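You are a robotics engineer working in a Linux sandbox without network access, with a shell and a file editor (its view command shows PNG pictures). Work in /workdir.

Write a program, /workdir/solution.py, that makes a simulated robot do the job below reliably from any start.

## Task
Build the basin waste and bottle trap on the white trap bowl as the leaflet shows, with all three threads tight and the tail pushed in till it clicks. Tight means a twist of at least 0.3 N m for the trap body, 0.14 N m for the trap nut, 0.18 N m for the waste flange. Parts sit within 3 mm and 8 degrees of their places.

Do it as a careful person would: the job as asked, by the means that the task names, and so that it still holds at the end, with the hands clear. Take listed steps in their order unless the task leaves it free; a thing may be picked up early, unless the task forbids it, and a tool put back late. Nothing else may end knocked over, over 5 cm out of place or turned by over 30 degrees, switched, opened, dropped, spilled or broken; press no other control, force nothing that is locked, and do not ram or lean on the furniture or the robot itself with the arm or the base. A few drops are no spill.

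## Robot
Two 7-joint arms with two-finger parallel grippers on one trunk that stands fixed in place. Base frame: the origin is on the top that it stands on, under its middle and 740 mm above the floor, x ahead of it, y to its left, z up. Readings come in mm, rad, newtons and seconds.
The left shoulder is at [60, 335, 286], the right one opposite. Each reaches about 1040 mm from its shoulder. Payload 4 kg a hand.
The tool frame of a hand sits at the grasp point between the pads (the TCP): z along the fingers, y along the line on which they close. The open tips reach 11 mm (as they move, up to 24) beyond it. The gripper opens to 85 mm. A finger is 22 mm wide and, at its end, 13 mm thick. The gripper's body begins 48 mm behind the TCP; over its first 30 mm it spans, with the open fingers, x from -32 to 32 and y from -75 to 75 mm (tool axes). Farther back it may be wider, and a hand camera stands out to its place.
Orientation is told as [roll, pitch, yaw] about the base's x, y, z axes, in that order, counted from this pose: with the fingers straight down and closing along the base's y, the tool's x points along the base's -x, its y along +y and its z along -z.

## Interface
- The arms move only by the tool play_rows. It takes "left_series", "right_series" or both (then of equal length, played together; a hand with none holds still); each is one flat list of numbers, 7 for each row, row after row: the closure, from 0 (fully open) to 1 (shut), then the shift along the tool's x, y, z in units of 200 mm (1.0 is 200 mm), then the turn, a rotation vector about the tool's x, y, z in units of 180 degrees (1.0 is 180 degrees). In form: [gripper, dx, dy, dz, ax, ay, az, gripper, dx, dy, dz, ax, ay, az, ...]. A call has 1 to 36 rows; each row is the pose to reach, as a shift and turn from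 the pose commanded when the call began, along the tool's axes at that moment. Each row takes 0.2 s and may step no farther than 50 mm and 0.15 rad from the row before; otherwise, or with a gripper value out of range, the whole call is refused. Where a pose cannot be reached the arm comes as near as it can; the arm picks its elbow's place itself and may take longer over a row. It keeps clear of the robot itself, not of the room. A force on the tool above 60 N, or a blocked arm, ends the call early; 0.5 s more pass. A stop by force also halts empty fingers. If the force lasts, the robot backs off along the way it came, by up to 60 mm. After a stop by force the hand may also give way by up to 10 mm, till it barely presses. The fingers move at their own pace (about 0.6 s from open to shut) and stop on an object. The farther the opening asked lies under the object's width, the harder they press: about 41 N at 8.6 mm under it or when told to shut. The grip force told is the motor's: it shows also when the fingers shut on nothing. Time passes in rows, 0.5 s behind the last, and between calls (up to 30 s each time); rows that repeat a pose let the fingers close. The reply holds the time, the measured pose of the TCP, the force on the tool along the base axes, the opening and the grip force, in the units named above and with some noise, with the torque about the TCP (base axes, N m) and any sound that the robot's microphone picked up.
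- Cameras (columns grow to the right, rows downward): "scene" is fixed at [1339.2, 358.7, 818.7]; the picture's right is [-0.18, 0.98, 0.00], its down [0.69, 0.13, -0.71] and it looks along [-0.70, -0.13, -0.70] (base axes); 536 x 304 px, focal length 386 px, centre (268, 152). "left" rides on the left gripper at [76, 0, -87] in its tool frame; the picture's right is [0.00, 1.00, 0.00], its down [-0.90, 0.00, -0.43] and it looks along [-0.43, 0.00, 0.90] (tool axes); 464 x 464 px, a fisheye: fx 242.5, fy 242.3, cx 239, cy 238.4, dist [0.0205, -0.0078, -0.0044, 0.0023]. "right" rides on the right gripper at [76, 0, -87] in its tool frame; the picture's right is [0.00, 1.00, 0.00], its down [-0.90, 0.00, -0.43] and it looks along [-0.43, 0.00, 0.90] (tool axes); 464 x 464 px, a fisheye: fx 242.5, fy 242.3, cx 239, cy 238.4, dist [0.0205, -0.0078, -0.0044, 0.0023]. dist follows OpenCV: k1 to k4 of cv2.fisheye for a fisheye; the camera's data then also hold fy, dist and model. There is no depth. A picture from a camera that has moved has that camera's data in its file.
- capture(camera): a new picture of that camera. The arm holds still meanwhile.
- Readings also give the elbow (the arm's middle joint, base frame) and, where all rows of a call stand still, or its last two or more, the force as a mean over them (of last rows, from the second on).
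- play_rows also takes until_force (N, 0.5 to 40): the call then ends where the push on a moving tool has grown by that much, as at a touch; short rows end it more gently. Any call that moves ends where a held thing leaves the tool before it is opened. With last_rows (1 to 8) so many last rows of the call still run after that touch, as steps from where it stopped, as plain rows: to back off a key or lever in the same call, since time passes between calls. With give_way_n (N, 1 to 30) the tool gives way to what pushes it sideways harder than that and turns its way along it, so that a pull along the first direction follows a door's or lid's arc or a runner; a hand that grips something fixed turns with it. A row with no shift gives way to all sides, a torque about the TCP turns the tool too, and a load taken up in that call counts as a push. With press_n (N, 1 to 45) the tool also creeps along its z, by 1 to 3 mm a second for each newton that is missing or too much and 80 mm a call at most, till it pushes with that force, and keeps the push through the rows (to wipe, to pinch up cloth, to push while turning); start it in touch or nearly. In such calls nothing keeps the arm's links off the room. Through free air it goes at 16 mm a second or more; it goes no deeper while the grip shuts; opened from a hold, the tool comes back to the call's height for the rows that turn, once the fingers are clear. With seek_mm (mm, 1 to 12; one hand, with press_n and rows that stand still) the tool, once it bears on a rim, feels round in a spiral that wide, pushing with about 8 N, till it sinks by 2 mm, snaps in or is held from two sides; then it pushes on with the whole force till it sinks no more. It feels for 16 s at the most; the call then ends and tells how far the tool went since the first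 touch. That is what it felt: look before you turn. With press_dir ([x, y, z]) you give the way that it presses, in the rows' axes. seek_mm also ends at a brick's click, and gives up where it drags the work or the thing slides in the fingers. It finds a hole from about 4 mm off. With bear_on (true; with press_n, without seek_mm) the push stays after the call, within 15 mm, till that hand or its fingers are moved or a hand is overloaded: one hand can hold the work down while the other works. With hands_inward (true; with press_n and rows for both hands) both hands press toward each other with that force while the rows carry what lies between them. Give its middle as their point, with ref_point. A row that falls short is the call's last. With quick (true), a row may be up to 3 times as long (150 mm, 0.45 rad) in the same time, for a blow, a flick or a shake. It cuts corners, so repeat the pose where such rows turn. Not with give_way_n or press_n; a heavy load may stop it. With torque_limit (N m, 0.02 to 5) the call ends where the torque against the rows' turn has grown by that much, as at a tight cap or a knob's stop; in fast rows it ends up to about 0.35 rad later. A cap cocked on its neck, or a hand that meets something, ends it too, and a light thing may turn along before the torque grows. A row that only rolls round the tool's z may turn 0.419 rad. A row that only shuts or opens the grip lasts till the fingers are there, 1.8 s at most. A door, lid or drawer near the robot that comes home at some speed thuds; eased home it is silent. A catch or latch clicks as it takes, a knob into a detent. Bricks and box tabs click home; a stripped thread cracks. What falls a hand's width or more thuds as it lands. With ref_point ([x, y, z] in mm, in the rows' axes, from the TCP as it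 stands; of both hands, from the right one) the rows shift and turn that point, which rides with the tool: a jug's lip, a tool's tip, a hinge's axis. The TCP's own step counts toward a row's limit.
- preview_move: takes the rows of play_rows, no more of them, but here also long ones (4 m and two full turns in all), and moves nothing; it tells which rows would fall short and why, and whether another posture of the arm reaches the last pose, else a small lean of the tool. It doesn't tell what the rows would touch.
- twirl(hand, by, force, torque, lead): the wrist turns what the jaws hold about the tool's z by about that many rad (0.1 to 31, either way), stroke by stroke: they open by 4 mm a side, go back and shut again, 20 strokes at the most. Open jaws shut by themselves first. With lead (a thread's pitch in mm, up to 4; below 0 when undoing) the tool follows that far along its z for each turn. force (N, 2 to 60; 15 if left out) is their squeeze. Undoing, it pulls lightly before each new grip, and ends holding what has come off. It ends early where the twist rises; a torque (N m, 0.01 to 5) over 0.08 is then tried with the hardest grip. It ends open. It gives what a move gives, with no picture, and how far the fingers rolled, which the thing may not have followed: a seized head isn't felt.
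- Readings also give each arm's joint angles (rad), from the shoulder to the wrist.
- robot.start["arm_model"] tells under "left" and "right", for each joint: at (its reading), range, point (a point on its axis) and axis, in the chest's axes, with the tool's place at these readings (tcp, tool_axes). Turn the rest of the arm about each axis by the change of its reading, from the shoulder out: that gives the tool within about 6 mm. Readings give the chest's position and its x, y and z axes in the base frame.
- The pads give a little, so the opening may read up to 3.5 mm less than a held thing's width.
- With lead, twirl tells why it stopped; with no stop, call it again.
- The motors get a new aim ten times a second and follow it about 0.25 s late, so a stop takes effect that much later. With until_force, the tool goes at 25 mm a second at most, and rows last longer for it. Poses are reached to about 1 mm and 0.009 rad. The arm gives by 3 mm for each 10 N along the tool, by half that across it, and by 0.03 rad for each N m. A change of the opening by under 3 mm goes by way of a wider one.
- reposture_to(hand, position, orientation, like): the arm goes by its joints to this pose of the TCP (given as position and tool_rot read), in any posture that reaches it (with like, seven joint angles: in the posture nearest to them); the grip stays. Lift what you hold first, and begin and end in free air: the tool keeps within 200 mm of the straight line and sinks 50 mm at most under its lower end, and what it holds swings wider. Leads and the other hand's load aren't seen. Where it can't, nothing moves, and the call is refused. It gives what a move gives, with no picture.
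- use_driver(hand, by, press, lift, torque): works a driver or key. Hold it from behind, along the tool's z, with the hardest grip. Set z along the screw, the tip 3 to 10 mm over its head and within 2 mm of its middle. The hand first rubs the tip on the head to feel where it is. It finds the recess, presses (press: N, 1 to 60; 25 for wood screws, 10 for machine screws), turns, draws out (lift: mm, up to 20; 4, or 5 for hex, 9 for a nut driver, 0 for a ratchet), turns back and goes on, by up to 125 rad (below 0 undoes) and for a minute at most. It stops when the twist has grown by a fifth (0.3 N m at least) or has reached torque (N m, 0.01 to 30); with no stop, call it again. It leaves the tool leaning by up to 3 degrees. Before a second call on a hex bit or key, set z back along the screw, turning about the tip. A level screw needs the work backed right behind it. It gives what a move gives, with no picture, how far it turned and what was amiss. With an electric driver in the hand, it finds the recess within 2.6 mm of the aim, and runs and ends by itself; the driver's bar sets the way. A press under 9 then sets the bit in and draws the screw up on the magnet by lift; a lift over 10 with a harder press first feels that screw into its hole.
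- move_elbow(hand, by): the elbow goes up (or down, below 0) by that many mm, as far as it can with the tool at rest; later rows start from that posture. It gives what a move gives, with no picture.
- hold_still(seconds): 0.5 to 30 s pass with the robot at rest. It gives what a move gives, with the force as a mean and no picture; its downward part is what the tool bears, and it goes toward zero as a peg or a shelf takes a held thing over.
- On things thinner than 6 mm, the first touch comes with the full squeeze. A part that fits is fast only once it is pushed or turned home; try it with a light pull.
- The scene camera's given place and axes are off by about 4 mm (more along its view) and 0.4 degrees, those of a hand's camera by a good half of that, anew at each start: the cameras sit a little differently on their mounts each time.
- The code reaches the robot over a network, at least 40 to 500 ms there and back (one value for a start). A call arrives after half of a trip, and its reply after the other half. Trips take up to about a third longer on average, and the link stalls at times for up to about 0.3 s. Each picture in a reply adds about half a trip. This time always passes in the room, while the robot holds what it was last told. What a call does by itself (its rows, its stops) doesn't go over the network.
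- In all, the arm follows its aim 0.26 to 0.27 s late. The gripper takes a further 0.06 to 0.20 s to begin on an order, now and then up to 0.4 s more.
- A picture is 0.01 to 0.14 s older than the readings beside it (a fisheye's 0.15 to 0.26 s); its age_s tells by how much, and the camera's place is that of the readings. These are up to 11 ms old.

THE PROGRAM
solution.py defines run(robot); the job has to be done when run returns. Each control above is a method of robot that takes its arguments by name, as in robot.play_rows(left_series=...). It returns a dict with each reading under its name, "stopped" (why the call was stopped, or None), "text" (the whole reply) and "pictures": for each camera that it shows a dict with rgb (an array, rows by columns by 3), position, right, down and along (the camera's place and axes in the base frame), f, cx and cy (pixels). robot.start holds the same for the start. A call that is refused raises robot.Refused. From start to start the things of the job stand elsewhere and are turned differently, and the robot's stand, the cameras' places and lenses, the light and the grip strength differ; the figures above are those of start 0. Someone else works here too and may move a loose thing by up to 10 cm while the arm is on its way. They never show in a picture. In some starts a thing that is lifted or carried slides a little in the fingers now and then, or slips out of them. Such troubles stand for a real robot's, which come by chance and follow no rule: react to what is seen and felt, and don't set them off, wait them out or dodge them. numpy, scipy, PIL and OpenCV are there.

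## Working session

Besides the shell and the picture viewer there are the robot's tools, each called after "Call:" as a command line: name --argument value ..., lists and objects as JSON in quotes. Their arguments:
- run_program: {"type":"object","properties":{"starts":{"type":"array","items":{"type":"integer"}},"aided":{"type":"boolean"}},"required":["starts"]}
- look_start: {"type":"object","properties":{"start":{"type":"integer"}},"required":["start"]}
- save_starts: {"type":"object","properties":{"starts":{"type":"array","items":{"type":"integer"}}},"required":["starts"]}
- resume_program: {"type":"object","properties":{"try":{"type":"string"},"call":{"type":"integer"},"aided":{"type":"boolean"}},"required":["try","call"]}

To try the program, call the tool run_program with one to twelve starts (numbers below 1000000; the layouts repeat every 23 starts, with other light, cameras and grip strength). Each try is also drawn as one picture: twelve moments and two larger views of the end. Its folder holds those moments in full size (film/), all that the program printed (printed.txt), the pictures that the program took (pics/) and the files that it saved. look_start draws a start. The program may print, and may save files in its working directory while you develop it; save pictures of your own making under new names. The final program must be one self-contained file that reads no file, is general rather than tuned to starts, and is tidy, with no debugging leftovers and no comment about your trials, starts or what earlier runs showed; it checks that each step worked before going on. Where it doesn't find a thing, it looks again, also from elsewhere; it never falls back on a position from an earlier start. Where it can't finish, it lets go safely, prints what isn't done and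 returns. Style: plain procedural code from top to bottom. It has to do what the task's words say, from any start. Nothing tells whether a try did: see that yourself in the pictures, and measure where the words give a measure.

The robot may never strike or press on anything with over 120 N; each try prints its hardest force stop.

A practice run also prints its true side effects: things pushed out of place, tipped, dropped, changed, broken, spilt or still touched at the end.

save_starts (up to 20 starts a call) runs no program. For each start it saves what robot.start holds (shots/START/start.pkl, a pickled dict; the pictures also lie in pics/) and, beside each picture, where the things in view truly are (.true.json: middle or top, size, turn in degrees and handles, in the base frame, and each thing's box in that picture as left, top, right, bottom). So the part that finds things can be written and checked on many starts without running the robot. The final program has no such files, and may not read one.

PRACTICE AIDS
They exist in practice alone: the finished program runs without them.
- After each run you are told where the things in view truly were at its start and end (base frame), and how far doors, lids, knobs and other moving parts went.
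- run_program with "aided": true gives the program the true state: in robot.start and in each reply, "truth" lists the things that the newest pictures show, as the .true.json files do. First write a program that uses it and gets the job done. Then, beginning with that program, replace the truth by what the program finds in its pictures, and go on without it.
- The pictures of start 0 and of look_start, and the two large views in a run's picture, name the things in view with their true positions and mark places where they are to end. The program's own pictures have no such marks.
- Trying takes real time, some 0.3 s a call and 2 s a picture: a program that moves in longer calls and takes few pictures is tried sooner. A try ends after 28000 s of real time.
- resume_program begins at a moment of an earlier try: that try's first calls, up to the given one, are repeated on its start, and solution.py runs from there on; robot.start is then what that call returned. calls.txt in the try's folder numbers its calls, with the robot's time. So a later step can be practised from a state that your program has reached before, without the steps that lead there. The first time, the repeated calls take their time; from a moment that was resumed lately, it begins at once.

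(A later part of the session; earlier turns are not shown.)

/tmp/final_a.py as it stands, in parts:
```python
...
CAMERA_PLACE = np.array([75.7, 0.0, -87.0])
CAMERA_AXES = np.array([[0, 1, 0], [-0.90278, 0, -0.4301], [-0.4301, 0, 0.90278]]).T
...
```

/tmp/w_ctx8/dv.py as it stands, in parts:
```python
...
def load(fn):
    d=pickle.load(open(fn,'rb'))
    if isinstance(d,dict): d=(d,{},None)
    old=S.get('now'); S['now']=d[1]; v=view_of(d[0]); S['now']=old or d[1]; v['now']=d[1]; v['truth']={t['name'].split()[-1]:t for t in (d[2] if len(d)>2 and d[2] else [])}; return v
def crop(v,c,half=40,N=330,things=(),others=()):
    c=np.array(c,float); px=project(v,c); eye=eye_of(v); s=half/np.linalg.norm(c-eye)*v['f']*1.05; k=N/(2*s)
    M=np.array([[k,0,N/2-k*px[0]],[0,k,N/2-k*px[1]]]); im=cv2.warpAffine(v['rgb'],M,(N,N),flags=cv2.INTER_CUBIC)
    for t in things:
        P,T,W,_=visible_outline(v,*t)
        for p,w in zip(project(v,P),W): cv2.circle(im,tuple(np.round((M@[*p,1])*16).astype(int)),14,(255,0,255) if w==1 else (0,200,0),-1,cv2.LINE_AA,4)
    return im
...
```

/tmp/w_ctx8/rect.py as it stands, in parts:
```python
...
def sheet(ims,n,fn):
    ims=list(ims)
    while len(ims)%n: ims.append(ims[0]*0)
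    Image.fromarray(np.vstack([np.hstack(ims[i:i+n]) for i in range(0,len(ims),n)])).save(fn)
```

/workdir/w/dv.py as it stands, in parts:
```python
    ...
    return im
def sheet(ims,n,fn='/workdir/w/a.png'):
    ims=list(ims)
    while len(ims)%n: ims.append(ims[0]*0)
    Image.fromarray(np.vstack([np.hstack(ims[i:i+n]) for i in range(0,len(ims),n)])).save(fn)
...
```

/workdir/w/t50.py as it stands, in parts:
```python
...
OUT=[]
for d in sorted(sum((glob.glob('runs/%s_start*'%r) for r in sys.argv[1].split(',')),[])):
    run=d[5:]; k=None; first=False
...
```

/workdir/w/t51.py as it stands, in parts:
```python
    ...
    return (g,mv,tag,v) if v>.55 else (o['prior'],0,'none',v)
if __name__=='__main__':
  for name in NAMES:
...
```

Call:
run_program --starts '[148,149,150,151,152,154,155,156,157,158,160,161]'

```text
start 148: the program ran to its end; ended at 1117 s after 527 calls; force stops 0; side effects: none; picture: runs/028_start148/film.png
truly, at the start (base frame, mm): trap bowl middle [706.0, 272.0, 30.0], turned -155.0 degrees; bowl seal middle [520.0, 216.0, 26.0], turned 45.0 degrees; dip tube middle [408.0, 316.0, 69.0], turned 45.0 degrees; compression washer middle [701.0, 483.0, 5.0], turned -127.0 degrees; basin gasket middle [639.0, 335.0, 27.0], turned 45.0 degrees; hair basket middle [685.0, 564.0, 21.0], turned 15.0 degrees; waste cover middle [336.0, 269.0, 13.0], turned 93.0 degrees; trap body middle [518.0, 404.0, 53.0], turned 167.0 degrees; trap nut middle [349.0, 375.0, 11.0], turned -104.0 degrees; waste tail middle [576.0, 484.0, 64.0], turned 45.0 degrees; waste flange middle [743.0, 407.0, 18.0], turned -40.0 degrees; trap leaflet middle [485.0, 634.0, 133.0], turned 44.0 degrees; trap kit board middle [550.0, 356.0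, 16.0], turned 45.0 degrees
truly, at the end (base frame, mm): trap bowl middle [408.0, 32.0, 30.0], turned -152.0 degrees; bowl seal middle [408.0, 32.0, 48.0], turned 95.0 degrees; basin gasket middle [408.0, 32.0, 177.0], turned -41.0 degrees; hair basket middle [408.0, 32.0, 187.0], turned -80.0 degrees; waste cover middle [408.0, 32.0, 206.0], turned 8.0 degrees; trap body middle [397.0, 35.0, 89.0], turned 163.0 degrees; trap nut middle [408.0, 32.0, 128.0], turned 35.0 degrees; waste tail middle [408.0, 32.0, 138.0], turned -40.0 degrees; waste flange middle [408.0, 32.0, 177.0], turned 8.0 degrees; clip pack middle [281.0, 16.0, 9.0], turned 49.0 degrees; olive pack middle [203.0, 94.0, 9.0], turned 49.0 degrees; trap kit board middle [550.0, 356.0, 16.0], turned 45.0 degrees; trap leaflet middle [485.0, 634.0, 133.0], turned 44.0 degrees
The body is tightened with 0.65 N m.
The nut is tightened with 0.48 N m.
The flange is tightened with 0.42 N m.
The trap is built.

start 149: the program ran to its end; ended at 1112 s after 502 calls; force stops 0; side effects: none; picture: runs/028_start149/film.png
truly, at the start (base frame, mm): trap bowl middle [821.0, 517.0, 30.0], turned -154.0 degrees; bowl seal middle [514.0, 207.0, 26.0], turned 44.0 degrees; dip tube middle [403.0, 309.0, 69.0], turned 44.0 degrees; compression washer middle [460.0, 136.0, 5.0], turned -116.0 degrees; basin gasket middle [634.0, 324.0, 27.0], turned 44.0 degrees; hair basket middle [782.0, 388.0, 21.0], turned -159.0 degrees; waste cover middle [638.0, 581.0, 13.0], turned -94.0 degrees; trap body middle [474.0, 378.0, 53.0], turned 44.0 degrees; trap nut middle [707.0, 441.0, 19.0], turned -4.0 degrees; waste tail middle [574.0, 475.0, 64.0], turned 44.0 degrees; waste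 flange middle [542.0, 290.0, 24.0], turned -125.0 degrees; trap leaflet middle [501.0, 711.0, 133.0], turned 49.0 degrees; trap kit board middle [545.0, 346.0, 16.0], turned 44.0 degrees
truly, at the end (base frame, mm): trap bowl middle [398.0, 20.0, 30.0], turned 150.0 degrees; bowl seal middle [398.0, 20.0, 48.0], turned 94.0 degrees; basin gasket middle [399.0, 20.0, 177.0], turned -41.0 degrees; hair basket middle [399.0, 20.0, 187.0], turned -170.0 degrees; waste cover middle [399.0, 20.0, 206.0], turned -180.0 degrees; trap body middle [407.0, 27.0, 89.0], turned 40.0 degrees; trap nut middle [398.0, 20.0, 128.0], turned 131.0 degrees; waste tail middle [398.0, 20.0, 138.0], turned -41.0 degrees; waste flange middle [398.0, 20.0, 177.0], turned -123.0 degrees; clip pack middle [281.0, 16.0, 9.0], turned 49.0 degrees; olive pack middle [203.0, 94.0, 9.0], turned 49.0 degrees; trap kit board middle [545.0, 346.0, 16.0], turned 44.0 degrees
The body is tightened with 0.67 N m.
The nut is tightened with 0.58 N m.
The flange is tightened with 0.36 N m.
The trap is built.

start 150: the program ran to its end; ended at 1233 s after 536 calls; force stops 0; side effects: none; picture: runs/028_start150/film.png
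truly, at the start (base frame, mm): trap bowl middle [708.0, 600.0, 30.0], turned -130.0 degrees; bowl seal middle [520.0, 216.0, 26.0], turned 45.0 degrees; dip tube middle [408.0, 316.0, 69.0], turned 45.0 degrees; compression washer middle [664.0, 507.0, 5.0], turned 92.0 degrees; basin gasket middle [639.0, 335.0, 27.0], turned 45.0 degrees; hair basket middle [736.0, 425.0, 21.0], turned 163.0 degrees; waste cover middle [818.0, 572.0, 13.0], turned 146.0 degrees; trap body middle [478.0, 386.0, 53.0], turned 45.0 degrees; trap nut middle [360.0, 269.0, 11.0], turned 163.0 degrees; waste tail middle [576.0, 484.0, 64.0], turned 45.0 degrees; waste flange middle [618.0, 180.0, 9.0], turned 59.0 degrees; trap leaflet middle [542.0, 687.0, 133.0], turned 45.0 degrees; trap kit board middle [550.0, 356.0, 16.0], turned 45.0 degrees
truly, at the end (base frame, mm): trap bowl middle [410.0, 31.0, 30.0], turned -126.0 degrees; bowl seal middle [410.0, 31.0, 48.0], turned 97.0 degrees; basin gasket middle [410.0, 31.0, 177.0], turned -39.0 degrees; hair basket middle [410.0, 31.0, 187.0], turned 77.0 degrees; waste cover middle [410.0, 30.0, 206.0], turned 115.0 degrees; trap body middle [418.0, 38.0, 89.0], turned 40.0 degrees; trap nut middle [410.0, 31.0, 128.0], turned -177.0 degrees; waste tail middle [410.0, 31.0, 138.0], turned -40.0 degrees; waste flange middle [410.0, 31.0, 177.0], turned 54.0 degrees; clip pack middle [281.0, 16.0, 9.0], turned 49.0 degrees; olive pack middle [203.0, 94.0, 9.0], turned 49.0 degrees; trap kit board middle [550.0, 356.0, 16.0], turned 45.0 degrees; trap leaflet middle [542.0, 687.0, 133.0], turned 45.0 degrees
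The body is tightened with 0.59 N m.
The nut is tightened with 0.42 N m.
The flange is tightened with 0.44 N m.
The trap is built.

start 151: the program ran to its end; ended at 1401 s after 643 calls; force stops 0; side effects: none; picture: runs/028_start151/film.png
truly, at the start (base frame, mm): trap bowl middle [804.0, 672.0, 30.0], turned -102.0 degrees; bowl seal middle [520.0, 216.0, 26.0], turned 45.0 degrees; dip tube middle [408.0, 316.0, 69.0], turned 45.0 degrees; compression washer middle [699.0, 457.0, 13.0], turned 69.0 degrees; basin gasket middle [639.0, 335.0, 27.0], turned 45.0 degrees; hair basket middle [493.0, 142.0, 21.0], turned -27.0 degrees; waste cover middle [769.0, 328.0, 13.0], turned -39.0 degrees; trap body middle [488.0, 408.0, 53.0], turned -132.0 degrees; trap nut middle [364.0, 247.0, 11.0], turned -112.0 degrees; waste tail middle [576.0, 484.0, 64.0], turned 45.0 degrees; waste flange middle [640.0, 219.0, 9.0], turned -76.0 degrees; trap leaflet middle [415.0, 603.0, 133.0], turned 43.0 degrees; trap kit board middle [550.0, 356.0, 16.0], turned 45.0 degrees
truly, at the end (base frame, mm): trap bowl middle [409.0, 32.0, 30.0], turned -173.0 degrees; bowl seal middle [408.0, 31.0, 48.0], turned 105.0 degrees; basin gasket middle [409.0, 31.0, 177.0], turned -33.0 degrees; hair basket middle [409.0, 32.0, 187.0], turned -112.0 degrees; waste cover middle [409.0, 32.0, 206.0], turned -50.0 degrees; trap body middle [401.0, 24.0, 89.0], turned -134.0 degrees; trap nut middle [409.0, 32.0, 128.0], turned -108.0 degrees; waste tail middle [409.0, 32.0, 138.0], turned 130.0 degrees; waste flange middle [409.0, 32.0, 177.0], turned 9.0 degrees; clip pack middle [280.0, 15.0, 9.0], turned 48.0 degrees; olive pack middle [203.0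, 94.0, 9.0], turned 49.0 degrees; trap kit board middle [550.0, 356.0, 16.0], turned 45.0 degrees; trap leaflet middle [415.0, 603.0, 133.0], turned 43.0 degrees
The body is tightened with 0.49 N m.
The nut is tightened with 0.47 N m.
The flange is tightened with 0.35 N m.
The trap is built.

start 152: the program ran to its end; ended at 1164 s after 540 calls; force stops 0; side effects: none; picture: runs/028_start152/film.png
truly, at the start (base frame, mm): trap bowl middle [819.0, 504.0, 30.0], turned 52.0 degrees; bowl seal middle [509.0, 231.0, 26.0], turned 43.0 degrees; dip tube middle [402.0, 335.0, 69.0], turned 43.0 degrees; compression washer middle [455.0, 282.0, 19.0], turned -81.0 degrees; basin gasket middle [633.0, 345.0, 27.0], turned 43.0 degrees; hair basket middle [721.0, 518.0, 21.0], turned -109.0 degrees; waste cover middle [715.0, 315.0, 13.0], turned -131.0 degrees; trap body middle [465.0, 142.0, 39.0], turned -73.0 degrees; trap nut middle [390.0, 241.0, 11.0], turned -102.0 degrees; waste tail middle [576.0, 497.0, 64.0], turned 43.0 degrees; waste flange middle [513.0, 393.0, 24.0], turned -168.0 degrees; trap kit board middle [544.0, 370.0, 16.0], turned 43.0 degrees; trap leaflet middle [480.0, 706.0, 133.0], turned 41.0 degrees
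truly, at the end (base frame, mm): trap bowl middle [398.0, 22.0, 30.0], turned -42.0 degrees; bowl seal middle [397.0, 21.0, 48.0], turned 106.0 degrees; basin gasket middle [397.0, 22.0, 177.0], turned -43.0 degrees; hair basket middle [398.0, 21.0, 187.0], turned 166.0 degrees; waste cover middle [398.0, 21.0, 206.0], turned 143.0 degrees; trap body middle [400.0, 11.0, 89.0], turned -80.0 degrees; trap nut middle [398.0, 22.0, 128.0], turned -99.0 degrees; waste tail middle [398.0, 22.0, 138.0], turned -42.0 degrees; waste flange middle [398.0, 22.0, 177.0], turned -173.0 degrees; clip pack middle [281.0, 16.0, 9.0], turned 49.0 degrees; olive pack middle [203.0, 94.0, 9.0], turned 49.0 degrees; trap kit board middle [544.0, 370.0, 16.0], turned 43.0 degrees
The body is tightened with 0.62 N m.
The nut is tightened with 0.65 N m.
The flange is tightened with 0.50 N m.
The trap is built.

start 154: the program ran to its end; ended at 1142 s after 485 calls; force stops 0; side effects: none; picture: runs/028_start154/film.png
truly, at the start (base frame, mm): trap bowl middle [821.0, 598.0, 30.0], turned 54.0 degrees; bowl seal middle [555.0, 251.0, 26.0], turned 45.0 degrees; dip tube middle [444.0, 351.0, 69.0], turned 45.0 degrees; compression washer middle [729.0, 609.0, 5.0], turned -37.0 degrees; basin gasket middle [674.0, 370.0, 27.0], turned 45.0 degrees; hair basket middle [451.0, 250.0, 21.0], turned 135.0 degrees; waste cover middle [594.0, 194.0, 13.0], turned 45.0 degrees; trap body middle [536.0, 456.0, 53.0], turned -137.0 degrees; trap nut middle [496.0, 211.0, 18.0], turned -49.0 degrees; waste tail middle [612.0, 520.0, 64.0], turned 45.0 degrees; waste flange middle [369.0, 401.0, 9.0], turned -50.0 degrees; trap leaflet middle [486.0, 712.0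, 133.0], turned 48.0 degrees; trap kit board middle [585.0, 391.0, 16.0], turned 45.0 degrees
truly, at the end (base frame, mm): trap bowl middle [410.0, 32.0, 30.0], turned 0.0 degrees; bowl seal middle [410.0, 32.0, 48.0], turned 140.0 degrees; basin gasket middle [410.0, 32.0, 177.0], turned -30.0 degrees; hair basket middle [410.0, 32.0, 187.0], turned 50.0 degrees; waste cover middle [409.0, 31.0, 206.0], turned -40.0 degrees; trap body middle [402.0, 24.0, 89.0], turned -138.0 degrees; trap nut middle [410.0, 32.0, 128.0], turned 26.0 degrees; waste tail middle [410.0, 32.0, 138.0], turned -41.0 degrees; waste flange middle [410.0, 32.0, 177.0], turned 21.0 degrees; clip pack middle [317.0, 51.0, 9.0], turned 49.0 degrees; olive pack middle [239.0, 129.0, 9.0], turned 49.0 degrees; trap kit board middle [585.0, 391.0, 16.0], turned 45.0 degrees
The body is tightened with 0.63 N m.
The nut is tightened with 0.53 N m.
The flange is tightened with 0.39 N m.
The trap is built.

start 155: the program ran to its end; ended at 1241 s after 565 calls; force stops 0; side effects: none; picture: runs/028_start155/film.png
truly, at the start (base frame, mm): trap bowl middle [726.0, 601.0, 30.0], turned -9.0 degrees; bowl seal middle [520.0, 216.0, 26.0], turned 45.0 degrees; dip tube middle [408.0, 316.0, 69.0], turned 45.0 degrees; compression washer middle [661.0, 516.0, 5.0], turned -96.0 degrees; basin gasket middle [639.0, 335.0, 27.0], turned 45.0 degrees; hair basket middle [830.0, 504.0, 21.0], turned 12.0 degrees; waste cover middle [684.0, 282.0, 13.0], turned 47.0 degrees; trap body middle [325.0, 156.0, 25.0], turned -76.0 degrees; trap nut middle [521.0, 388.0, 25.0], turned -110.0 degrees; waste tail middle [576.0, 484.0, 64.0], turned 45.0 degrees; waste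 flange middle [574.0, 284.0, 23.0], turned -31.0 degrees; trap leaflet middle [419.0, 607.0, 133.0], turned 37.0 degrees; trap kit board middle [550.0, 356.0, 16.0], turned 45.0 degrees
truly, at the end (base frame, mm): trap bowl middle [410.0, 31.0, 30.0], turned -65.0 degrees; bowl seal middle [410.0, 31.0, 48.0], turned 109.0 degrees; basin gasket middle [410.0, 31.0, 177.0], turned -55.0 degrees; hair basket middle [410.0, 31.0, 187.0], turned -14.0 degrees; waste cover middle [410.0, 31.0, 206.0], turned -40.0 degrees; trap body middle [403.0, 23.0, 89.0], turned -133.0 degrees; trap nut middle [410.0, 31.0, 128.0], turned -106.0 degrees; waste tail middle [410.0, 31.0, 138.0], turned -40.0 degrees; waste flange middle [410.0, 31.0, 177.0], turned -37.0 degrees; clip pack middle [281.0, 16.0, 9.0], turned 49.0 degrees; olive pack middle [203.0, 94.0, 9.0], turned 49.0 degrees; trap kit board middle [550.0, 356.0, 16.0], turned 45.0 degrees; trap leaflet middle [419.0, 607.0, 133.0], turned 37.0 degrees
The body is tightened with 0.62 N m.
The nut is tightened with 0.51 N m.
The flange is tightened with 0.53 N m.
The trap is built.

start 156: the program ran to its end; ended at 1236 s after 523 calls; force stops 0; side effects: none; picture: runs/028_start156/film.png
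truly, at the start (base frame, mm): trap bowl middle [806.0, 550.0, 30.0], turned -46.0 degrees; bowl seal middle [525.0, 209.0, 26.0], turned 46.0 degrees; dip tube middle [412.0, 309.0, 69.0], turned 46.0 degrees; compression washer middle [558.0, 155.0, 5.0], turned -108.0 degrees; basin gasket middle [642.0, 329.0, 27.0], turned 46.0 degrees; hair basket middle [625.0, 202.0, 21.0], turned -115.0 degrees; waste cover middle [739.0, 446.0, 13.0], turned 128.0 degrees; trap body middle [697.0, 574.0, 39.0], turned -101.0 degrees; trap nut middle [758.0, 357.0, 18.0], turned -146.0 degrees; waste tail middle [579.0, 478.0, 64.0], turned 46.0 degrees; waste flange middle [320.0, 335.0, 9.0], turned 93.0 degrees; trap leaflet middle [486.0, 648.0, 133.0], turned 45.0 degrees; trap kit board middle [553.0, 350.0, 16.0], turned 46.0 degrees
truly, at the end (base frame, mm): trap bowl middle [409.0, 31.0, 30.0], turned -102.0 degrees; bowl seal middle [408.0, 31.0, 48.0], turned 96.0 degrees; basin gasket middle [408.0, 31.0, 177.0], turned -39.0 degrees; hair basket middle [409.0, 30.0, 187.0], turned 160.0 degrees; waste cover middle [409.0, 30.0, 206.0], turned 43.0 degrees; trap body middle [406.0, 20.0, 89.0], turned -106.0 degrees; trap nut middle [409.0, 31.0, 128.0], turned -42.0 degrees; waste tail middle [409.0, 31.0, 138.0], turned -40.0 degrees; waste flange middle [409.0, 31.0, 177.0], turned 163.0 degrees; clip pack middle [281.0, 16.0, 9.0], turned 49.0 degrees; olive pack middle [203.0, 94.0, 9.0], turned 49.0 degrees; trap kit board middle [553.0, 350.0, 16.0], turned 46.0 degrees; trap leaflet middle [486.0, 648.0, 133.0], turned 45.0 degrees
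The body is tightened with 0.65 N m.
The nut is tightened with 0.49 N m.
The flange is tightened with 0.34 N m.
The trap is built.

start 157: the program ran to its end; ended at 1227 s after 534 calls; force stops 0; side effects: none; picture: runs/028_start157/film.png
truly, at the start (base frame, mm): trap bowl middle [730.0, 517.0, 30.0], turned 70.0 degrees; bowl seal middle [520.0, 216.0, 26.0], turned 45.0 degrees; dip tube middle [408.0, 316.0, 69.0], turned 45.0 degrees; compression washer middle [661.0, 590.0, 5.0], turned 12.0 degrees; basin gasket middle [639.0, 335.0, 27.0], turned 45.0 degrees; hair basket middle [579.0, 177.0, 21.0], turned 77.0 degrees; waste cover middle [742.0, 329.0, 13.0], turned 152.0 degrees; trap body middle [694.0, 270.0, 39.0], turned -48.0 degrees; trap nut middle [326.0, 364.0, 11.0], turned -94.0 degrees; waste tail middle [576.0, 484.0, 64.0], turned 45.0 degrees; waste flange middle [540.0, 337.0, 26.0], turned 45.0 degrees; trap leaflet middle [421.0, 648.0, 133.0], turned 48.0 degrees; trap kit board middle [550.0, 356.0, 16.0], turned 45.0 degrees
truly, at the end (base frame, mm): trap bowl middle [408.0, 32.0, 30.0], turned 73.0 degrees; bowl seal middle [408.0, 32.0, 48.0], turned 93.0 degrees; basin gasket middle [408.0, 31.0, 177.0], turned -41.0 degrees; hair basket middle [408.0, 31.0, 187.0], turned -8.0 degrees; waste cover middle [409.0, 31.0, 206.0], turned 67.0 degrees; trap body middle [414.0, 23.0, 89.0], turned -54.0 degrees; trap nut middle [408.0, 32.0, 128.0], turned -106.0 degrees; waste tail middle [408.0, 32.0, 138.0], turned -41.0 degrees; waste flange middle [408.0, 32.0, 177.0], turned 129.0 degrees; clip pack middle [281.0, 16.0, 9.0], turned 49.0 degrees; olive pack middle [203.0, 94.0, 9.0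], turned 49.0 degrees; trap kit board middle [550.0, 356.0, 16.0], turned 45.0 degrees; trap leaflet middle [421.0, 648.0, 133.0], turned 48.0 degrees
The body is tightened with 0.69 N m.
The nut is tightened with 0.48 N m.
The flange is tightened with 0.42 N m.
The trap is built.

start 158: the program ran to its end; ended at 1262 s after 584 calls; force stops 0; side effects: none; picture: runs/028_start158/film.png
truly, at the start (base frame, mm): trap bowl middle [709.0, 539.0, 30.0], turned -1.0 degrees; bowl seal middle [520.0, 216.0, 26.0], turned 45.0 degrees; dip tube middle [408.0, 316.0, 69.0], turned 45.0 degrees; compression washer middle [360.0, 240.0, 5.0], turned -58.0 degrees; basin gasket middle [639.0, 335.0, 27.0], turned 45.0 degrees; hair basket middle [734.0, 299.0, 21.0], turned -19.0 degrees; waste cover middle [754.0, 622.0, 13.0], turned 146.0 degrees; trap body middle [503.0, 430.0, 53.0], turned 22.0 degrees; trap nut middle [583.0, 281.0, 25.0], turned -122.0 degrees; waste tail middle [576.0, 484.0, 64.0], turned 45.0 degrees; waste flange middle [722.0, 405.0, 23.0], turned -156.0 degrees; trap leaflet middle [482.0, 672.0, 133.0], turned 45.0 degrees; trap kit board middle [550.0, 356.0, 16.0], turned 45.0 degrees
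truly, at the end (base frame, mm): trap bowl middle [408.0, 32.0, 30.0], turned 3.0 degrees; bowl seal middle [408.0, 32.0, 48.0], turned 95.0 degrees; basin gasket middle [408.0, 32.0, 177.0], turned -40.0 degrees; hair basket middle [408.0, 33.0, 187.0], turned -98.0 degrees; waste cover middle [408.0, 33.0, 206.0], turned 106.0 degrees; trap body middle [419.0, 35.0, 89.0], turned 16.0 degrees; trap nut middle [408.0, 32.0, 128.0], turned -118.0 degrees; waste tail middle [408.0, 32.0, 138.0], turned -40.0 degrees; waste flange middle [408.0, 32.0, 177.0], turned -162.0 degrees; clip pack middle [281.0, 16.0, 9.0], turned 49.0 degrees; olive pack middle [203.0, 94.0, 9.0], turned 49.0 degrees; trap kit board middle [550.0, 356.0, 16.0], turned 45.0 degrees; trap leaflet middle [482.0, 672.0, 133.0], turned 45.0 degrees
The body is tightened with 0.58 N m.
The nut is tightened with 0.60 N m.
The flange is tightened with 0.38 N m.
The trap is built.

start 160: the program ran to its end; ended at 1487 s after 605 calls; force stops 0; side effects: none; picture: runs/028_start160/film.png
truly, at the start (base frame, mm): trap bowl middle [857.0, 512.0, 30.0], turned 179.0 degrees; bowl seal middle [520.0, 216.0, 26.0], turned 45.0 degrees; dip tube middle [408.0, 316.0, 69.0], turned 45.0 degrees; compression washer middle [620.0, 201.0, 5.0], turned -168.0 degrees; basin gasket middle [639.0, 335.0, 27.0], turned 45.0 degrees; hair basket middle [687.0, 260.0, 21.0], turned 118.0 degrees; waste cover middle [741.0, 394.0, 27.0], turned -34.0 degrees; trap body middle [707.0, 495.0, 39.0], turned 60.0 degrees; trap nut middle [427.0, 168.0, 11.0], turned -150.0 degrees; waste tail middle [576.0, 484.0, 64.0], turned 45.0 degrees; waste flange middle [348.0, 368.0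, 9.0], turned 169.0 degrees; trap leaflet middle [472.0, 685.0, 133.0], turned 51.0 degrees; trap kit board middle [550.0, 356.0, 16.0], turned 45.0 degrees
truly, at the end (base frame, mm): trap bowl middle [409.0, 32.0, 30.0], turned 127.0 degrees; bowl seal middle [408.0, 32.0, 48.0], turned 101.0 degrees; basin gasket middle [409.0, 32.0, 177.0], turned -29.0 degrees; hair basket middle [408.0, 32.0, 187.0], turned 35.0 degrees; waste cover middle [408.0, 32.0, 206.0], turned -119.0 degrees; trap body middle [414.0, 41.0, 89.0], turned 59.0 degrees; trap nut middle [409.0, 32.0, 128.0], turned -143.0 degrees; waste tail middle [409.0, 32.0, 138.0], turned -88.0 degrees; waste flange middle [409.0, 32.0, 177.0], turned -148.0 degrees; clip pack middle [281.0, 16.0, 9.0], turned 49.0 degrees; olive pack middle [203.0, 94.0, 9.0], turned 49.0 degrees; trap kit board middle [550.0, 356.0, 16.0], turned 45.0 degrees; trap leaflet middle [472.0, 685.0, 133.0], turned 51.0 degrees
The body is tightened with 0.66 N m.
The nut is tightened with 0.60 N m.
The flange is tightened with 0.38 N m.
The trap is built.

start 161: the program ran to its end; ended at 1146 s after 545 calls; force stops 0; side effects: none; picture: runs/028_start161/film.png
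truly, at the start (base frame, mm): trap bowl middle [863.0, 496.0, 30.0], turned 124.0 degrees; bowl seal middle [520.0, 216.0, 26.0], turned 45.0 degrees; dip tube middle [408.0, 316.0, 69.0], turned 45.0 degrees; compression washer middle [528.0, 160.0, 13.0], turned -110.0 degrees; basin gasket middle [639.0, 335.0, 27.0], turned 45.0 degrees; hair basket middle [726.0, 603.0, 21.0], turned -99.0 degrees; waste cover middle [500.0, 404.0, 27.0], turned 94.0 degrees; trap body middle [685.0, 270.0, 39.0], turned 60.0 degrees; trap nut middle [437.0, 251.0, 25.0], turned -125.0 degrees; waste tail middle [576.0, 484.0, 64.0], turned 45.0 degrees; waste flange middle [675.0, 511.0, 9.0], turned -138.0 degrees; trap leaflet middle [452.0, 630.0, 133.0], turned 42.0 degrees; trap kit board middle [550.0, 356.0, 16.0], turned 45.0 degrees
truly, at the end (base frame, mm): trap bowl middle [409.0, 31.0, 30.0], turned 63.0 degrees; bowl seal middle [409.0, 31.0, 48.0], turned 90.0 degrees; basin gasket middle [408.0, 31.0, 177.0], turned 34.0 degrees; hair basket middle [409.0, 32.0, 187.0], turned 175.0 degrees; waste cover middle [408.0, 32.0, 206.0], turned 9.0 degrees; trap body middle [416.0, 40.0, 89.0], turned 50.0 degrees; trap nut middle [409.0, 31.0, 128.0], turned -124.0 degrees; waste tail middle [409.0, 31.0, 138.0], turned -41.0 degrees; waste flange middle [409.0, 31.0, 177.0], turned -130.0 degrees; clip pack middle [281.0, 16.0, 9.0], turned 49.0 degrees; olive pack middle [203.0, 94.0, 9.0], turned 49.0 degrees; trap kit board middle [550.0, 356.0, 16.0], turned 45.0 degrees; trap leaflet middle [452.0, 630.0, 133.0], turned 42.0 degrees
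The body is tightened with 0.64 N m.
The nut is tightened with 0.46 N m.
The flange is tightened with 0.43 N m.
The trap is built.
```

```bash
cd /workdir; md5sum solution.py runs/028_start151/solution.py; for d in runs/028_*; do echo $d $(ls $d/pics/*left.png | wc -l) $(ls $d/film | wc -l) $(awk '{print $4}' $d/calls.txt | sort | uniq -c | tr -s ' \n' ' '); done; cat runs/028_start151/pics/012_left.json | head -c 900; grep -v "play_rows$\|capture$" runs/028_start151/calls.txt | head -30
```

```text
cd21d44aa23414554904723c020c6473  solution.py
cd21d44aa23414554904723c020c6473  runs/028_start151/solution.py
runs/028_start148 73 12 72 capture 441 play_rows 5 reposture_to 9 twirl
runs/028_start149 72 12 71 capture 417 play_rows 5 reposture_to 9 twirl
runs/028_start150 72 12 71 capture 451 play_rows 5 reposture_to 9 twirl
runs/028_start151 94 12 93 capture 536 play_rows 5 reposture_to 9 twirl
runs/028_start152 69 12 68 capture 458 play_rows 5 reposture_to 9 twirl
runs/028_start154 69 12 68 capture 403 play_rows 5 reposture_to 9 twirl
runs/028_start155 83 12 82 capture 469 play_rows 5 reposture_to 9 twirl
runs/028_start156 73 12 72 capture 437 play_rows 5 reposture_to 9 twirl
runs/028_start157 76 12 75 capture 445 play_rows 5 reposture_to 9 twirl
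runs/028_start158 80 12 79 capture 491 play_rows 5 reposture_to 9 twirl
runs/028_start160 87 12 86 capture 505 play_rows 5 reposture_to 9 twirl
runs/028_start161 75 12 74 capture 457 play_rows 5 reposture_to 9 twirl
{"position": [653.1, 385.2, 336.4], "right": [-0.7101, -0.7041, -0.0006], "down": [-0.6363, 0.6412, 0.4289], "along": [-0.3015, 0.3049, -0.9034], "f": 242.5, "cx": 239.0, "cy": 238.4, "fy": 242.3, "dist": [0.0205, -0.0078, -0.0044, 0.0023], "model": "fisheye", "age_s": 0.214}3 16.0 s reposture_to
68 171.7 s reposture_to
185 355.4 s twirl
187 421.6 s twirl
189 444.6 s twirl
213 480.6 s reposture_to
319 671.1 s twirl
321 735.8 s twirl
323 757.7 s twirl
355 803.2 s reposture_to
546 1170.3 s twirl
548 1235.2 s twirl
550 1257.5 s twirl
561 1275.0 s reposture_to
```

View /workdir/runs/028_start151/film.png

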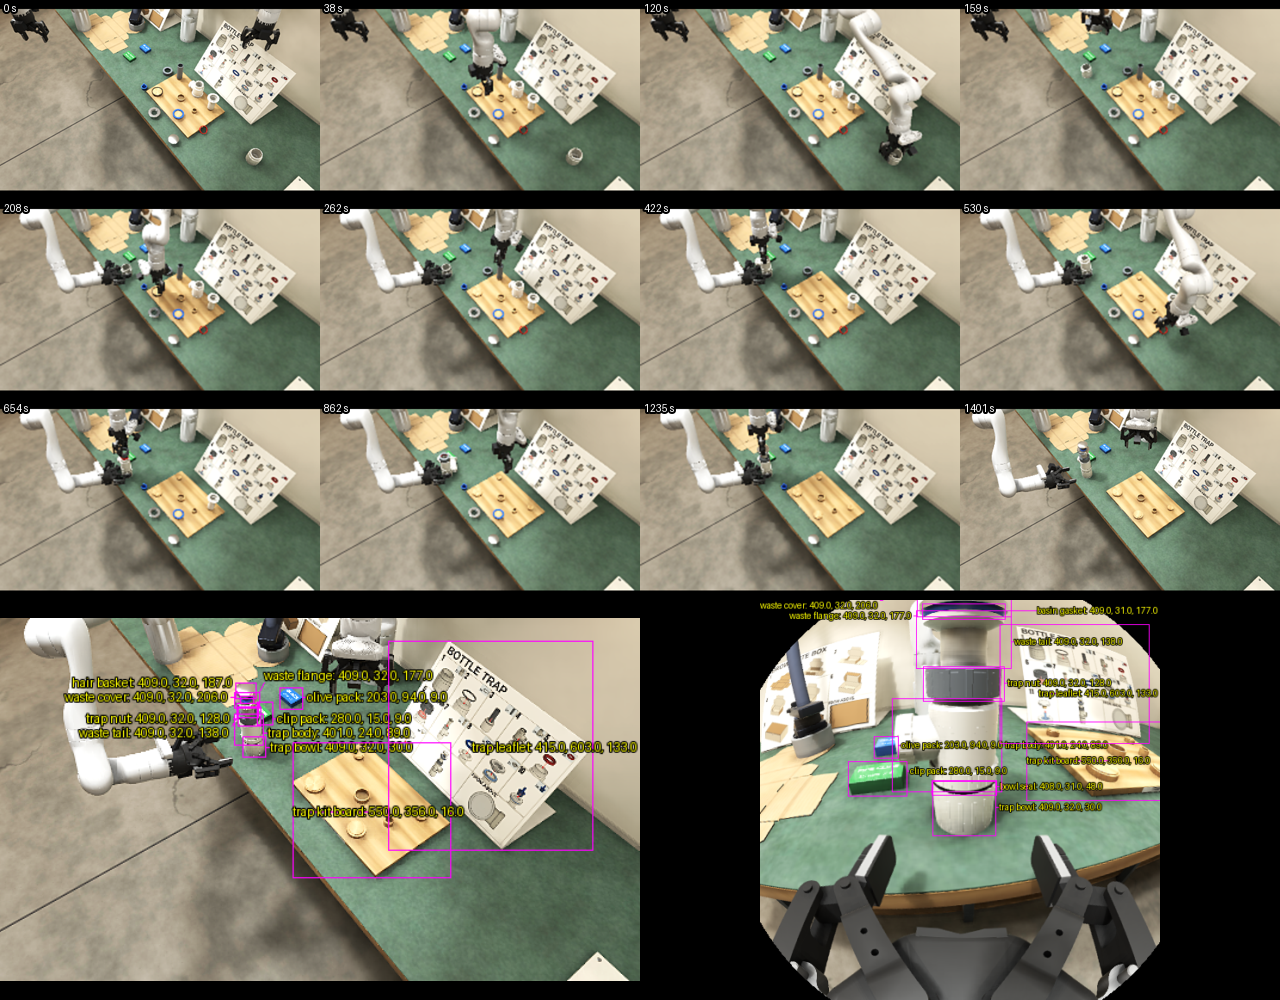

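```bash
cd /workdir && cat > w/t54.py <<'E'
# sequence of looks in an unaided try, from the saved pictures
exec(open('w/dv.py').read())
def seq(d):
    T={int(l.split()[0]):float(l.split()[1]) for l in open(d+'/calls.txt')}; out=[]
    for f in sorted(glob.glob(d+'/pics/*_left.json'))[1:]:
        j=json.load(open(f)); A=np.array([j['right'],j['down'],j['along']]).T; ax=A@CAMERA_AXES.T
        k=int(os.path.basename(f)[:3]); out.append(dict(k=k,t=T.get(k,0),tcp=np.array(j['position'])-ax@CAMERA_PLACE,ax=ax,j=j,f=f[:-5]+'.png',A=A))
    return out
def cropj(o,c,half,N):
    v=dict(o['j'],position=np.array(o['j']['position']),axes=o['A'],rgb=np.array(Image.open(o['f']).convert('RGB')))
    return crop(v,c,half,N)
if __name__=='__main__':
  for d in sorted(glob.glob('runs/%s_start*'%sys.argv[1])):
    L=seq(d)[9:]; s=''; 
    for o in L:
        near=np.linalg.norm(o['tcp'][:2]-[405,28])<30
        s+=('S%d '%o['tcp'][2] if near else 'H%d '%o['k'] if 195<o['tcp'][2]<205 else 'V ' if o['tcp'][2]>222 else '. ')
    print(d[-3:],s.replace('. .','..').replace('. .','..'))
E
python3 w/t54.py 028
```

```text
148 .. S71 S129 S129 V S133 S133 S136 .. S97 S135 S136 .. S174 S148 S149 .. S201 S183 S181 .. S174 S171 S188 S187 .. S180 S192 S191 .. S250 S234 S233 .. S220 S233 S234 ..... S229 S239 S240 .. S256 S262 S261 .. S263 S272 S275 
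149 .. S69 S130 S131 V S135 S134 S136 .. S100 S135 S135 .. S173 S149 S148 .. S201 S182 S183 .. S175 S188 S188 ..... S179 S191 S192 .. S245 S234 S235 .. S223 S234 S233 .. S231 S240 S239 .. S259 S262 S262 .. S262 S274 S273 
150 .. S69 S130 S129 V S137 S134 S135 .. S99 S134 S134 .. S174 S149 S149 .. S204 S183 S181 .. S175 S188 S187 .. S181 S191 S191 .. S247 S233 S233 .. S218 S232 S233 .. S229 S240 S238 .. S259 S262 S263 ..... S263 S273 S274 
151 .. S68 S130 S128 V S135 S137 S134 .. S98 S96 S134 S135 .. S172 S148 S148 .. S203 S183 S182 ....... S174 S189 S187 .. S179 S191 S192 .. H421 H424 H427 H431 V V V V V V V V V ...... S246 S233 S234 .. S220 S232 S233 .. S229 S240 S239 .. S259 S263 S262 .. S264 S274 S272 
152 .. S70 S130 S129 V S134 S134 S136 .. S100 S134 S134 .. S175 S148 S149 .. S204 S184 S181 .. S172 S187 S188 .. S180 S192 S191 .. S248 S233 S234 .. S220 S233 S234 .. S231 S240 S240 .. S259 S264 S262 .. S264 S273 S274 
154 .. S70 S130 S129 V S135 S136 S135 .. S99 S134 S136 .. S174 S147 S149 .. S202 S182 S182 .. S172 S187 S187 .. S182 S192 S191 .. S249 S234 S233 .. S222 S234 S233 .. S229 S239 S240 .. S259 S262 S262 .. S265 S273 S273 
155 .. S69 S130 S129 V S134 S134 S134 .. S99 S135 S134 .. S172 S148 S148 V V V V V V V V V ...... S201 S182 S183 .. S175 S188 S188 .. S182 S191 S192 .. S248 S234 S234 .. S219 S232 S234 .. S232 S239 S239 .. S260 S261 S263 .. S265 S268 S273 S273 
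156 .. S66 S129 S131 V S136 S135 S135 .. S99 S136 S135 .. S173 S149 S149 .. S203 S182 S183 ... S173 S189 S188 ..... S181 S191 S191 .. S247 S233 S233 .. S220 S234 S234 .. S229 S239 S240 .. S260 S263 S262 .. S265 S274 S274 
157 .. S70 S130 S129 V S135 S136 S136 .. S101 S97 S134 S136 .. S171 S147 S148 .. S201 S183 S182 .. S176 S188 S188 .. S181 S191 S191 .. S249 S234 S233 .. S223 S234 S233 .. H437 H440 H443 H446 .. S227 S240 S240 .. S258 S263 S262 .. S264 S273 S274 
158 .. S69 S129 S130 V S135 S136 S134 .. S99 S95 S135 S134 .. S174 S179 S149 S148 .. S201 S182 S182 .. H300 H303 H307 H310 .. S175 S188 S187 .. S181 S191 S192 .. S249 S235 S233 .. S220 S217 S232 S234 .. S230 S240 S238 .. S259 S259 S257 S264 S263 .. S264 S274 S273 
160 .. S69 S129 S130 V S135 S136 S135 .. S100 S136 S134 .. S172 S149 S148 .. S203 S180 S183 .. S174 S189 S188 .. S181 S192 S191 .. H366 H370 H373 H376 .. S247 S234 S234 .. S221 S217 S234 S232 .. H476 H479 H483 H486 .. S229 S230 ... S231 S239 S240 .. S257 S263 S263 .. S264 S274 S273 
161 .. S68 S129 S130 V S136 S134 S134 .. S99 S134 S134 .. S173 S147 S149 .. S202 S184 S182 .. S172 S187 S188 .. S182 S192 S192 .. S247 S234 S234 .. H411 H414 H417 H420 .. S219 S233 S234 .. S231 S239 S240 .. S260 S262 S261 .. S265 S274 S273 
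```

```bash
cd /workdir && cat > w/t55.py <<'E'
__name__='x'
exec(open('w/t54.py').read())
ims=[]
for s in (151,157,158,160,161):
    L=seq(f'runs/028_start{s}')
    for i,o in enumerate(L):
        isH=lambda o:195<o['tcp'][2]<205 and np.linalg.norm(o['tcp'][:2]-[405,28])>=30
        if i>9 and isH(o) and not isH(L[i-1]):
            print(s,'last look #%d t%.0f'%(L[i-1]['k'],L[i-1]['t']),L[i-1]['tcp'].round(),'-> hunt #%d t%.0f'%(o['k'],o['t']),np.mean([x['tcp'] for x in L[i:i+4]],0).round())
            j=i+4
            while L[j]['tcp'][2]>222: j+=1
            row=[L[i-2],L[i-1],L[i],L[j]]
            for x in row:
                im=cv2.resize(np.array(Image.open(x['f']).convert('RGB')),(300,300),interpolation=cv2.INTER_AREA)
                cv2.putText(im,'%d #%d %.0fs'%(s,x['k'],x['t']),(4,16),0,.55,(0,255,255),2); ims.append(im)
sheet(ims,4,'/workdir/w/a.png')
ims=[]
for d in sorted(glob.glob('runs/028_start*')):
    L=[o for o in seq(d)[9:] if np.linalg.norm(o['tcp'][:2]-[405,28])<30]
    tube=[o for o in L if 144<o['tcp'][2]<152][-1]; i=L.index(tube) if 0 else [k for k,o in enumerate(L) if o is tube][0]
    wash=[o for o in L[i:] if 186<o['tcp'][2]<189.6][1]
    for o,z,h in ((tube,60,55),(wash,125,40)):
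        im=cropj(o,[*o['tcp'][:2],z],h,200); cv2.putText(im,d[-3:],(4,16),0,.55,(0,255,255),2); ims.append(im)
sheet(ims,6,'/workdir/w/b.png')
E
python3 w/t55.py
```

```text
151 last look #407 t914 [577. 483. 151.] -> hunt #421 t963 [507. 283. 200.]
157 last look #423 t956 [541. 339.  76.] -> hunt #437 t1066 [547. 337. 200.]
158 last look #296 t600 [358. 240.  54.] -> hunt #300 t607 [365. 238. 200.]
160 last look #351 t915 [576. 487. 149.] -> hunt #366 t943 [473. 191. 200.]
160 last look #460 t1118 [350. 368.  60.] -> hunt #476 t1155 [390. 177. 200.]
161 last look #407 t850 [638. 335.  73.] -> hunt #411 t854 [645. 335. 200.]
```

View /workdir/w/b.png

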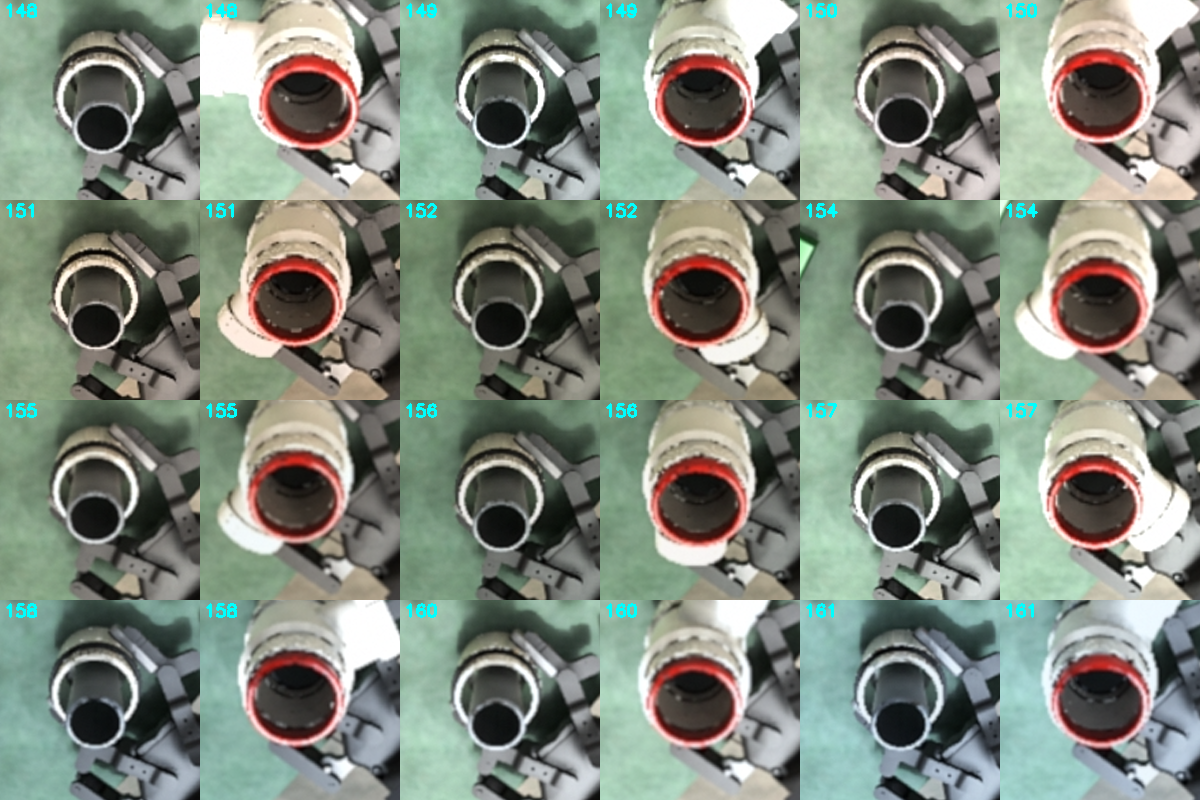

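View /workdir/w/a.png

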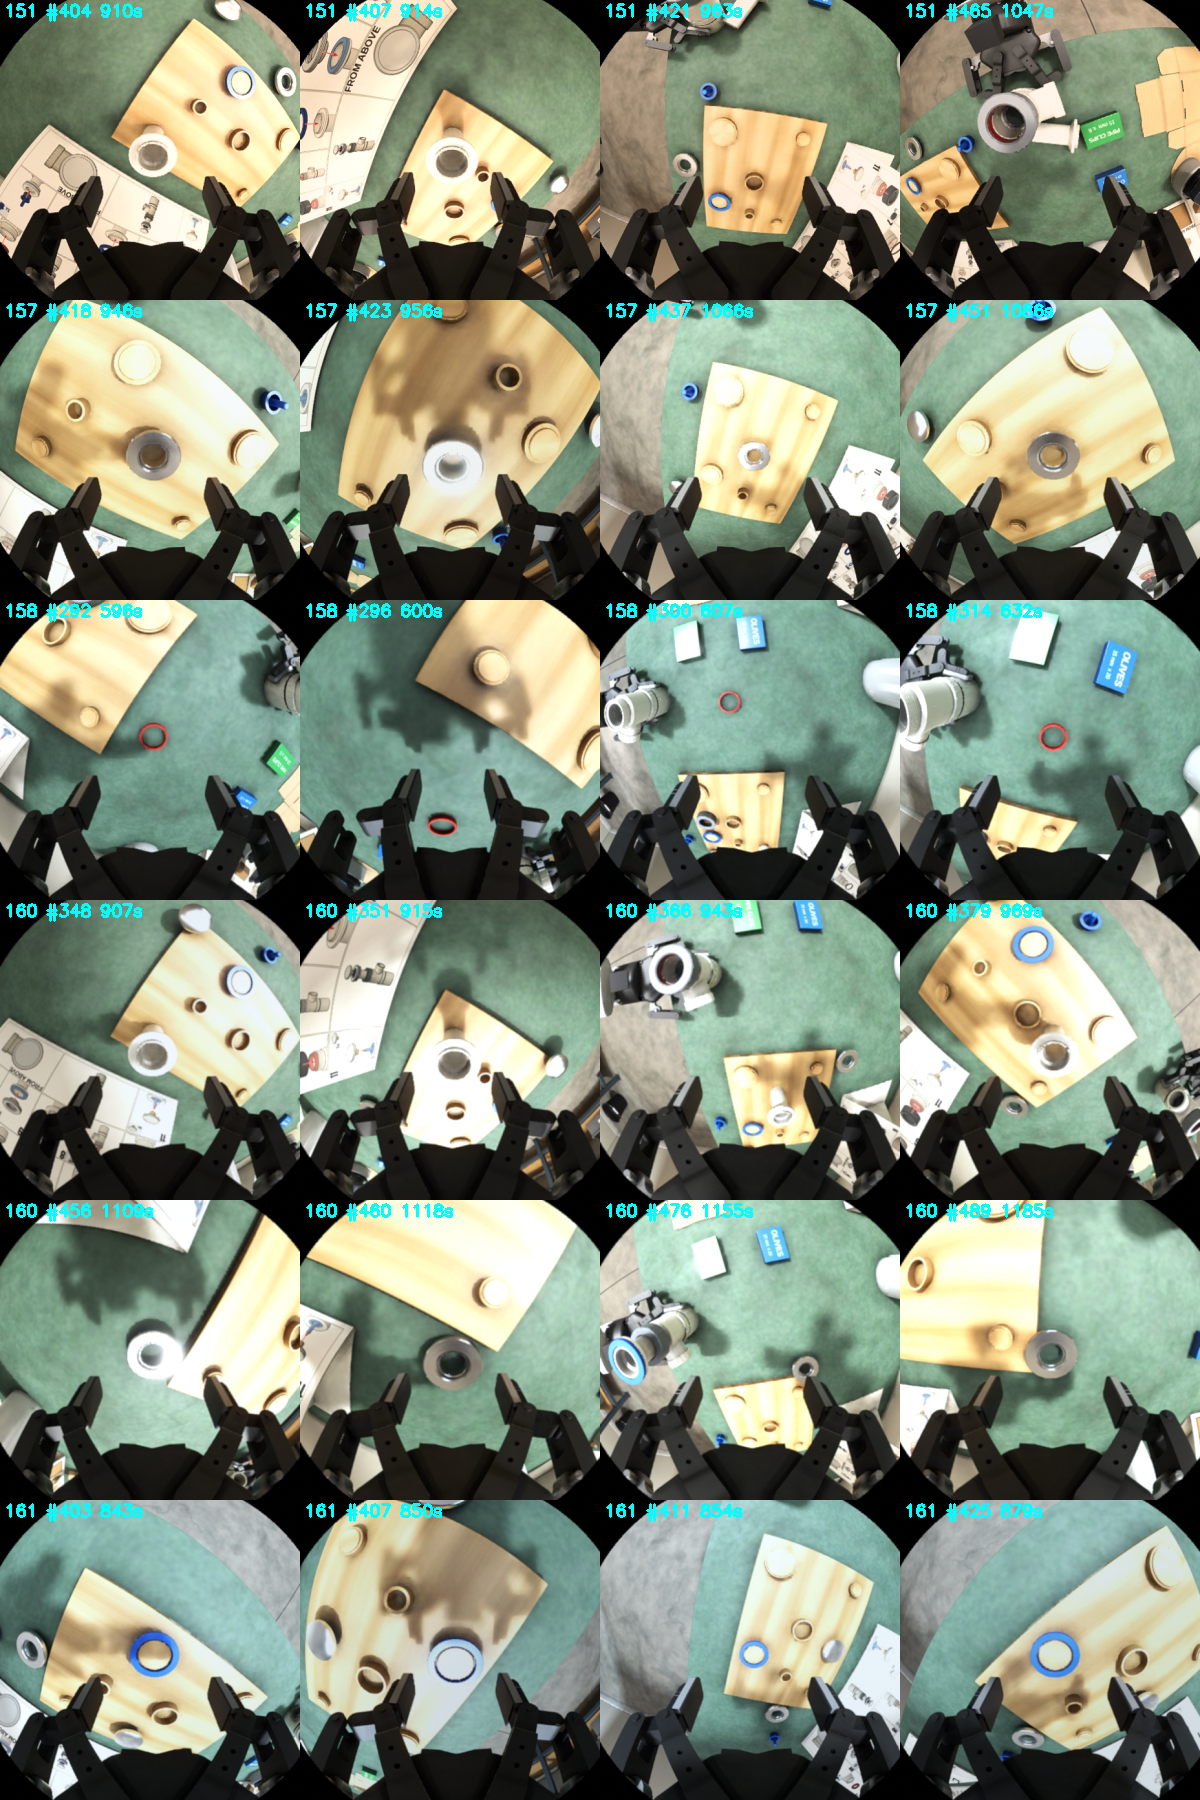

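```bash
cd /workdir && cat > w/t56.py <<'E'
__name__='x'
exec(open('w/t54.py').read())
for s,k0 in ((157,423),(151,407),(160,351),(160,460),(158,296),(161,407)):
    d=f'runs/028_start{s}'; L=seq(d); C=[l.split() for l in open(d+'/calls.txt')]; caps=[i for i,c in enumerate(C) if c[3]=='capture']
    i=[n for n,o in enumerate(L) if o['k']==k0][0]
    print(s,len(caps)==len(L),' '.join(c[1] for c in C[caps[i]:caps[i+1]+1]))
ims=[]
for d in sorted(glob.glob('runs/028_start*')):
    im=np.array(Image.open(d+'/film.png').convert('RGB'))[600:1000,850:1080].copy()
    cv2.putText(im,d[-3:],(4,390),0,.7,(0,255,255),2); ims.append(im)
sheet(ims,6,'/workdir/w/a.png')
E
python3 w/t56.py; md5sum solution.py /tmp/final_a.py; grep -c -i "truth\|pickle\|open(" solution.py; tail -14 solution.py
```

```text
157 True 868.9 873.0 874.0 874.9 877.5 878.5 879.5 880.5 882.4 884.6 885.5 891.1 892.7 893.6 893.9
151 True 824.5 826.8 827.7 828.5 831.2 832.1 832.9 834.5 836.4 837.2 841.0 841.8 847.5 848.4 848.5
160 True 830.9 835.4 836.7 837.9 840.8 841.9 843.1 844.3 846.1 848.2 849.4 854.0 855.2 861.5 862.7 863.1
160 True 1031.8 1035.3 1036.5 1037.6 1040.4 1041.5 1042.7 1043.9 1046.0 1048.1 1049.3 1053.0 1054.2 1060.0 1061.5 1062.7 1063.1
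158 True 536.4 544.2 546.3 547.2 547.3
161 True 782.8 790.7 792.2 793.0 793.0
cd21d44aa23414554904723c020c6473  solution.py
cd21d44aa23414554904723c020c6473  /tmp/final_a.py
0
        shift(-pose("right")[1][:, 2] * 85, "right", pace=10)


def run(robot):
    start_up(robot)
    if any(survey(spin) for spin in (0, 0.4, -0.4)):
        for name in PARTS:
            if not add(name):
                break
    withdraw()
    for name, twist in S["twists"].items():
        print(f"The {name} is tightened with {twist:.2f} N m.")
    missing = [name for name in PARTS if not is_fitted(name)]
    print("Not done, still to be fitted: " + ", ".join(missing) if missing else "The trap is built.")
```

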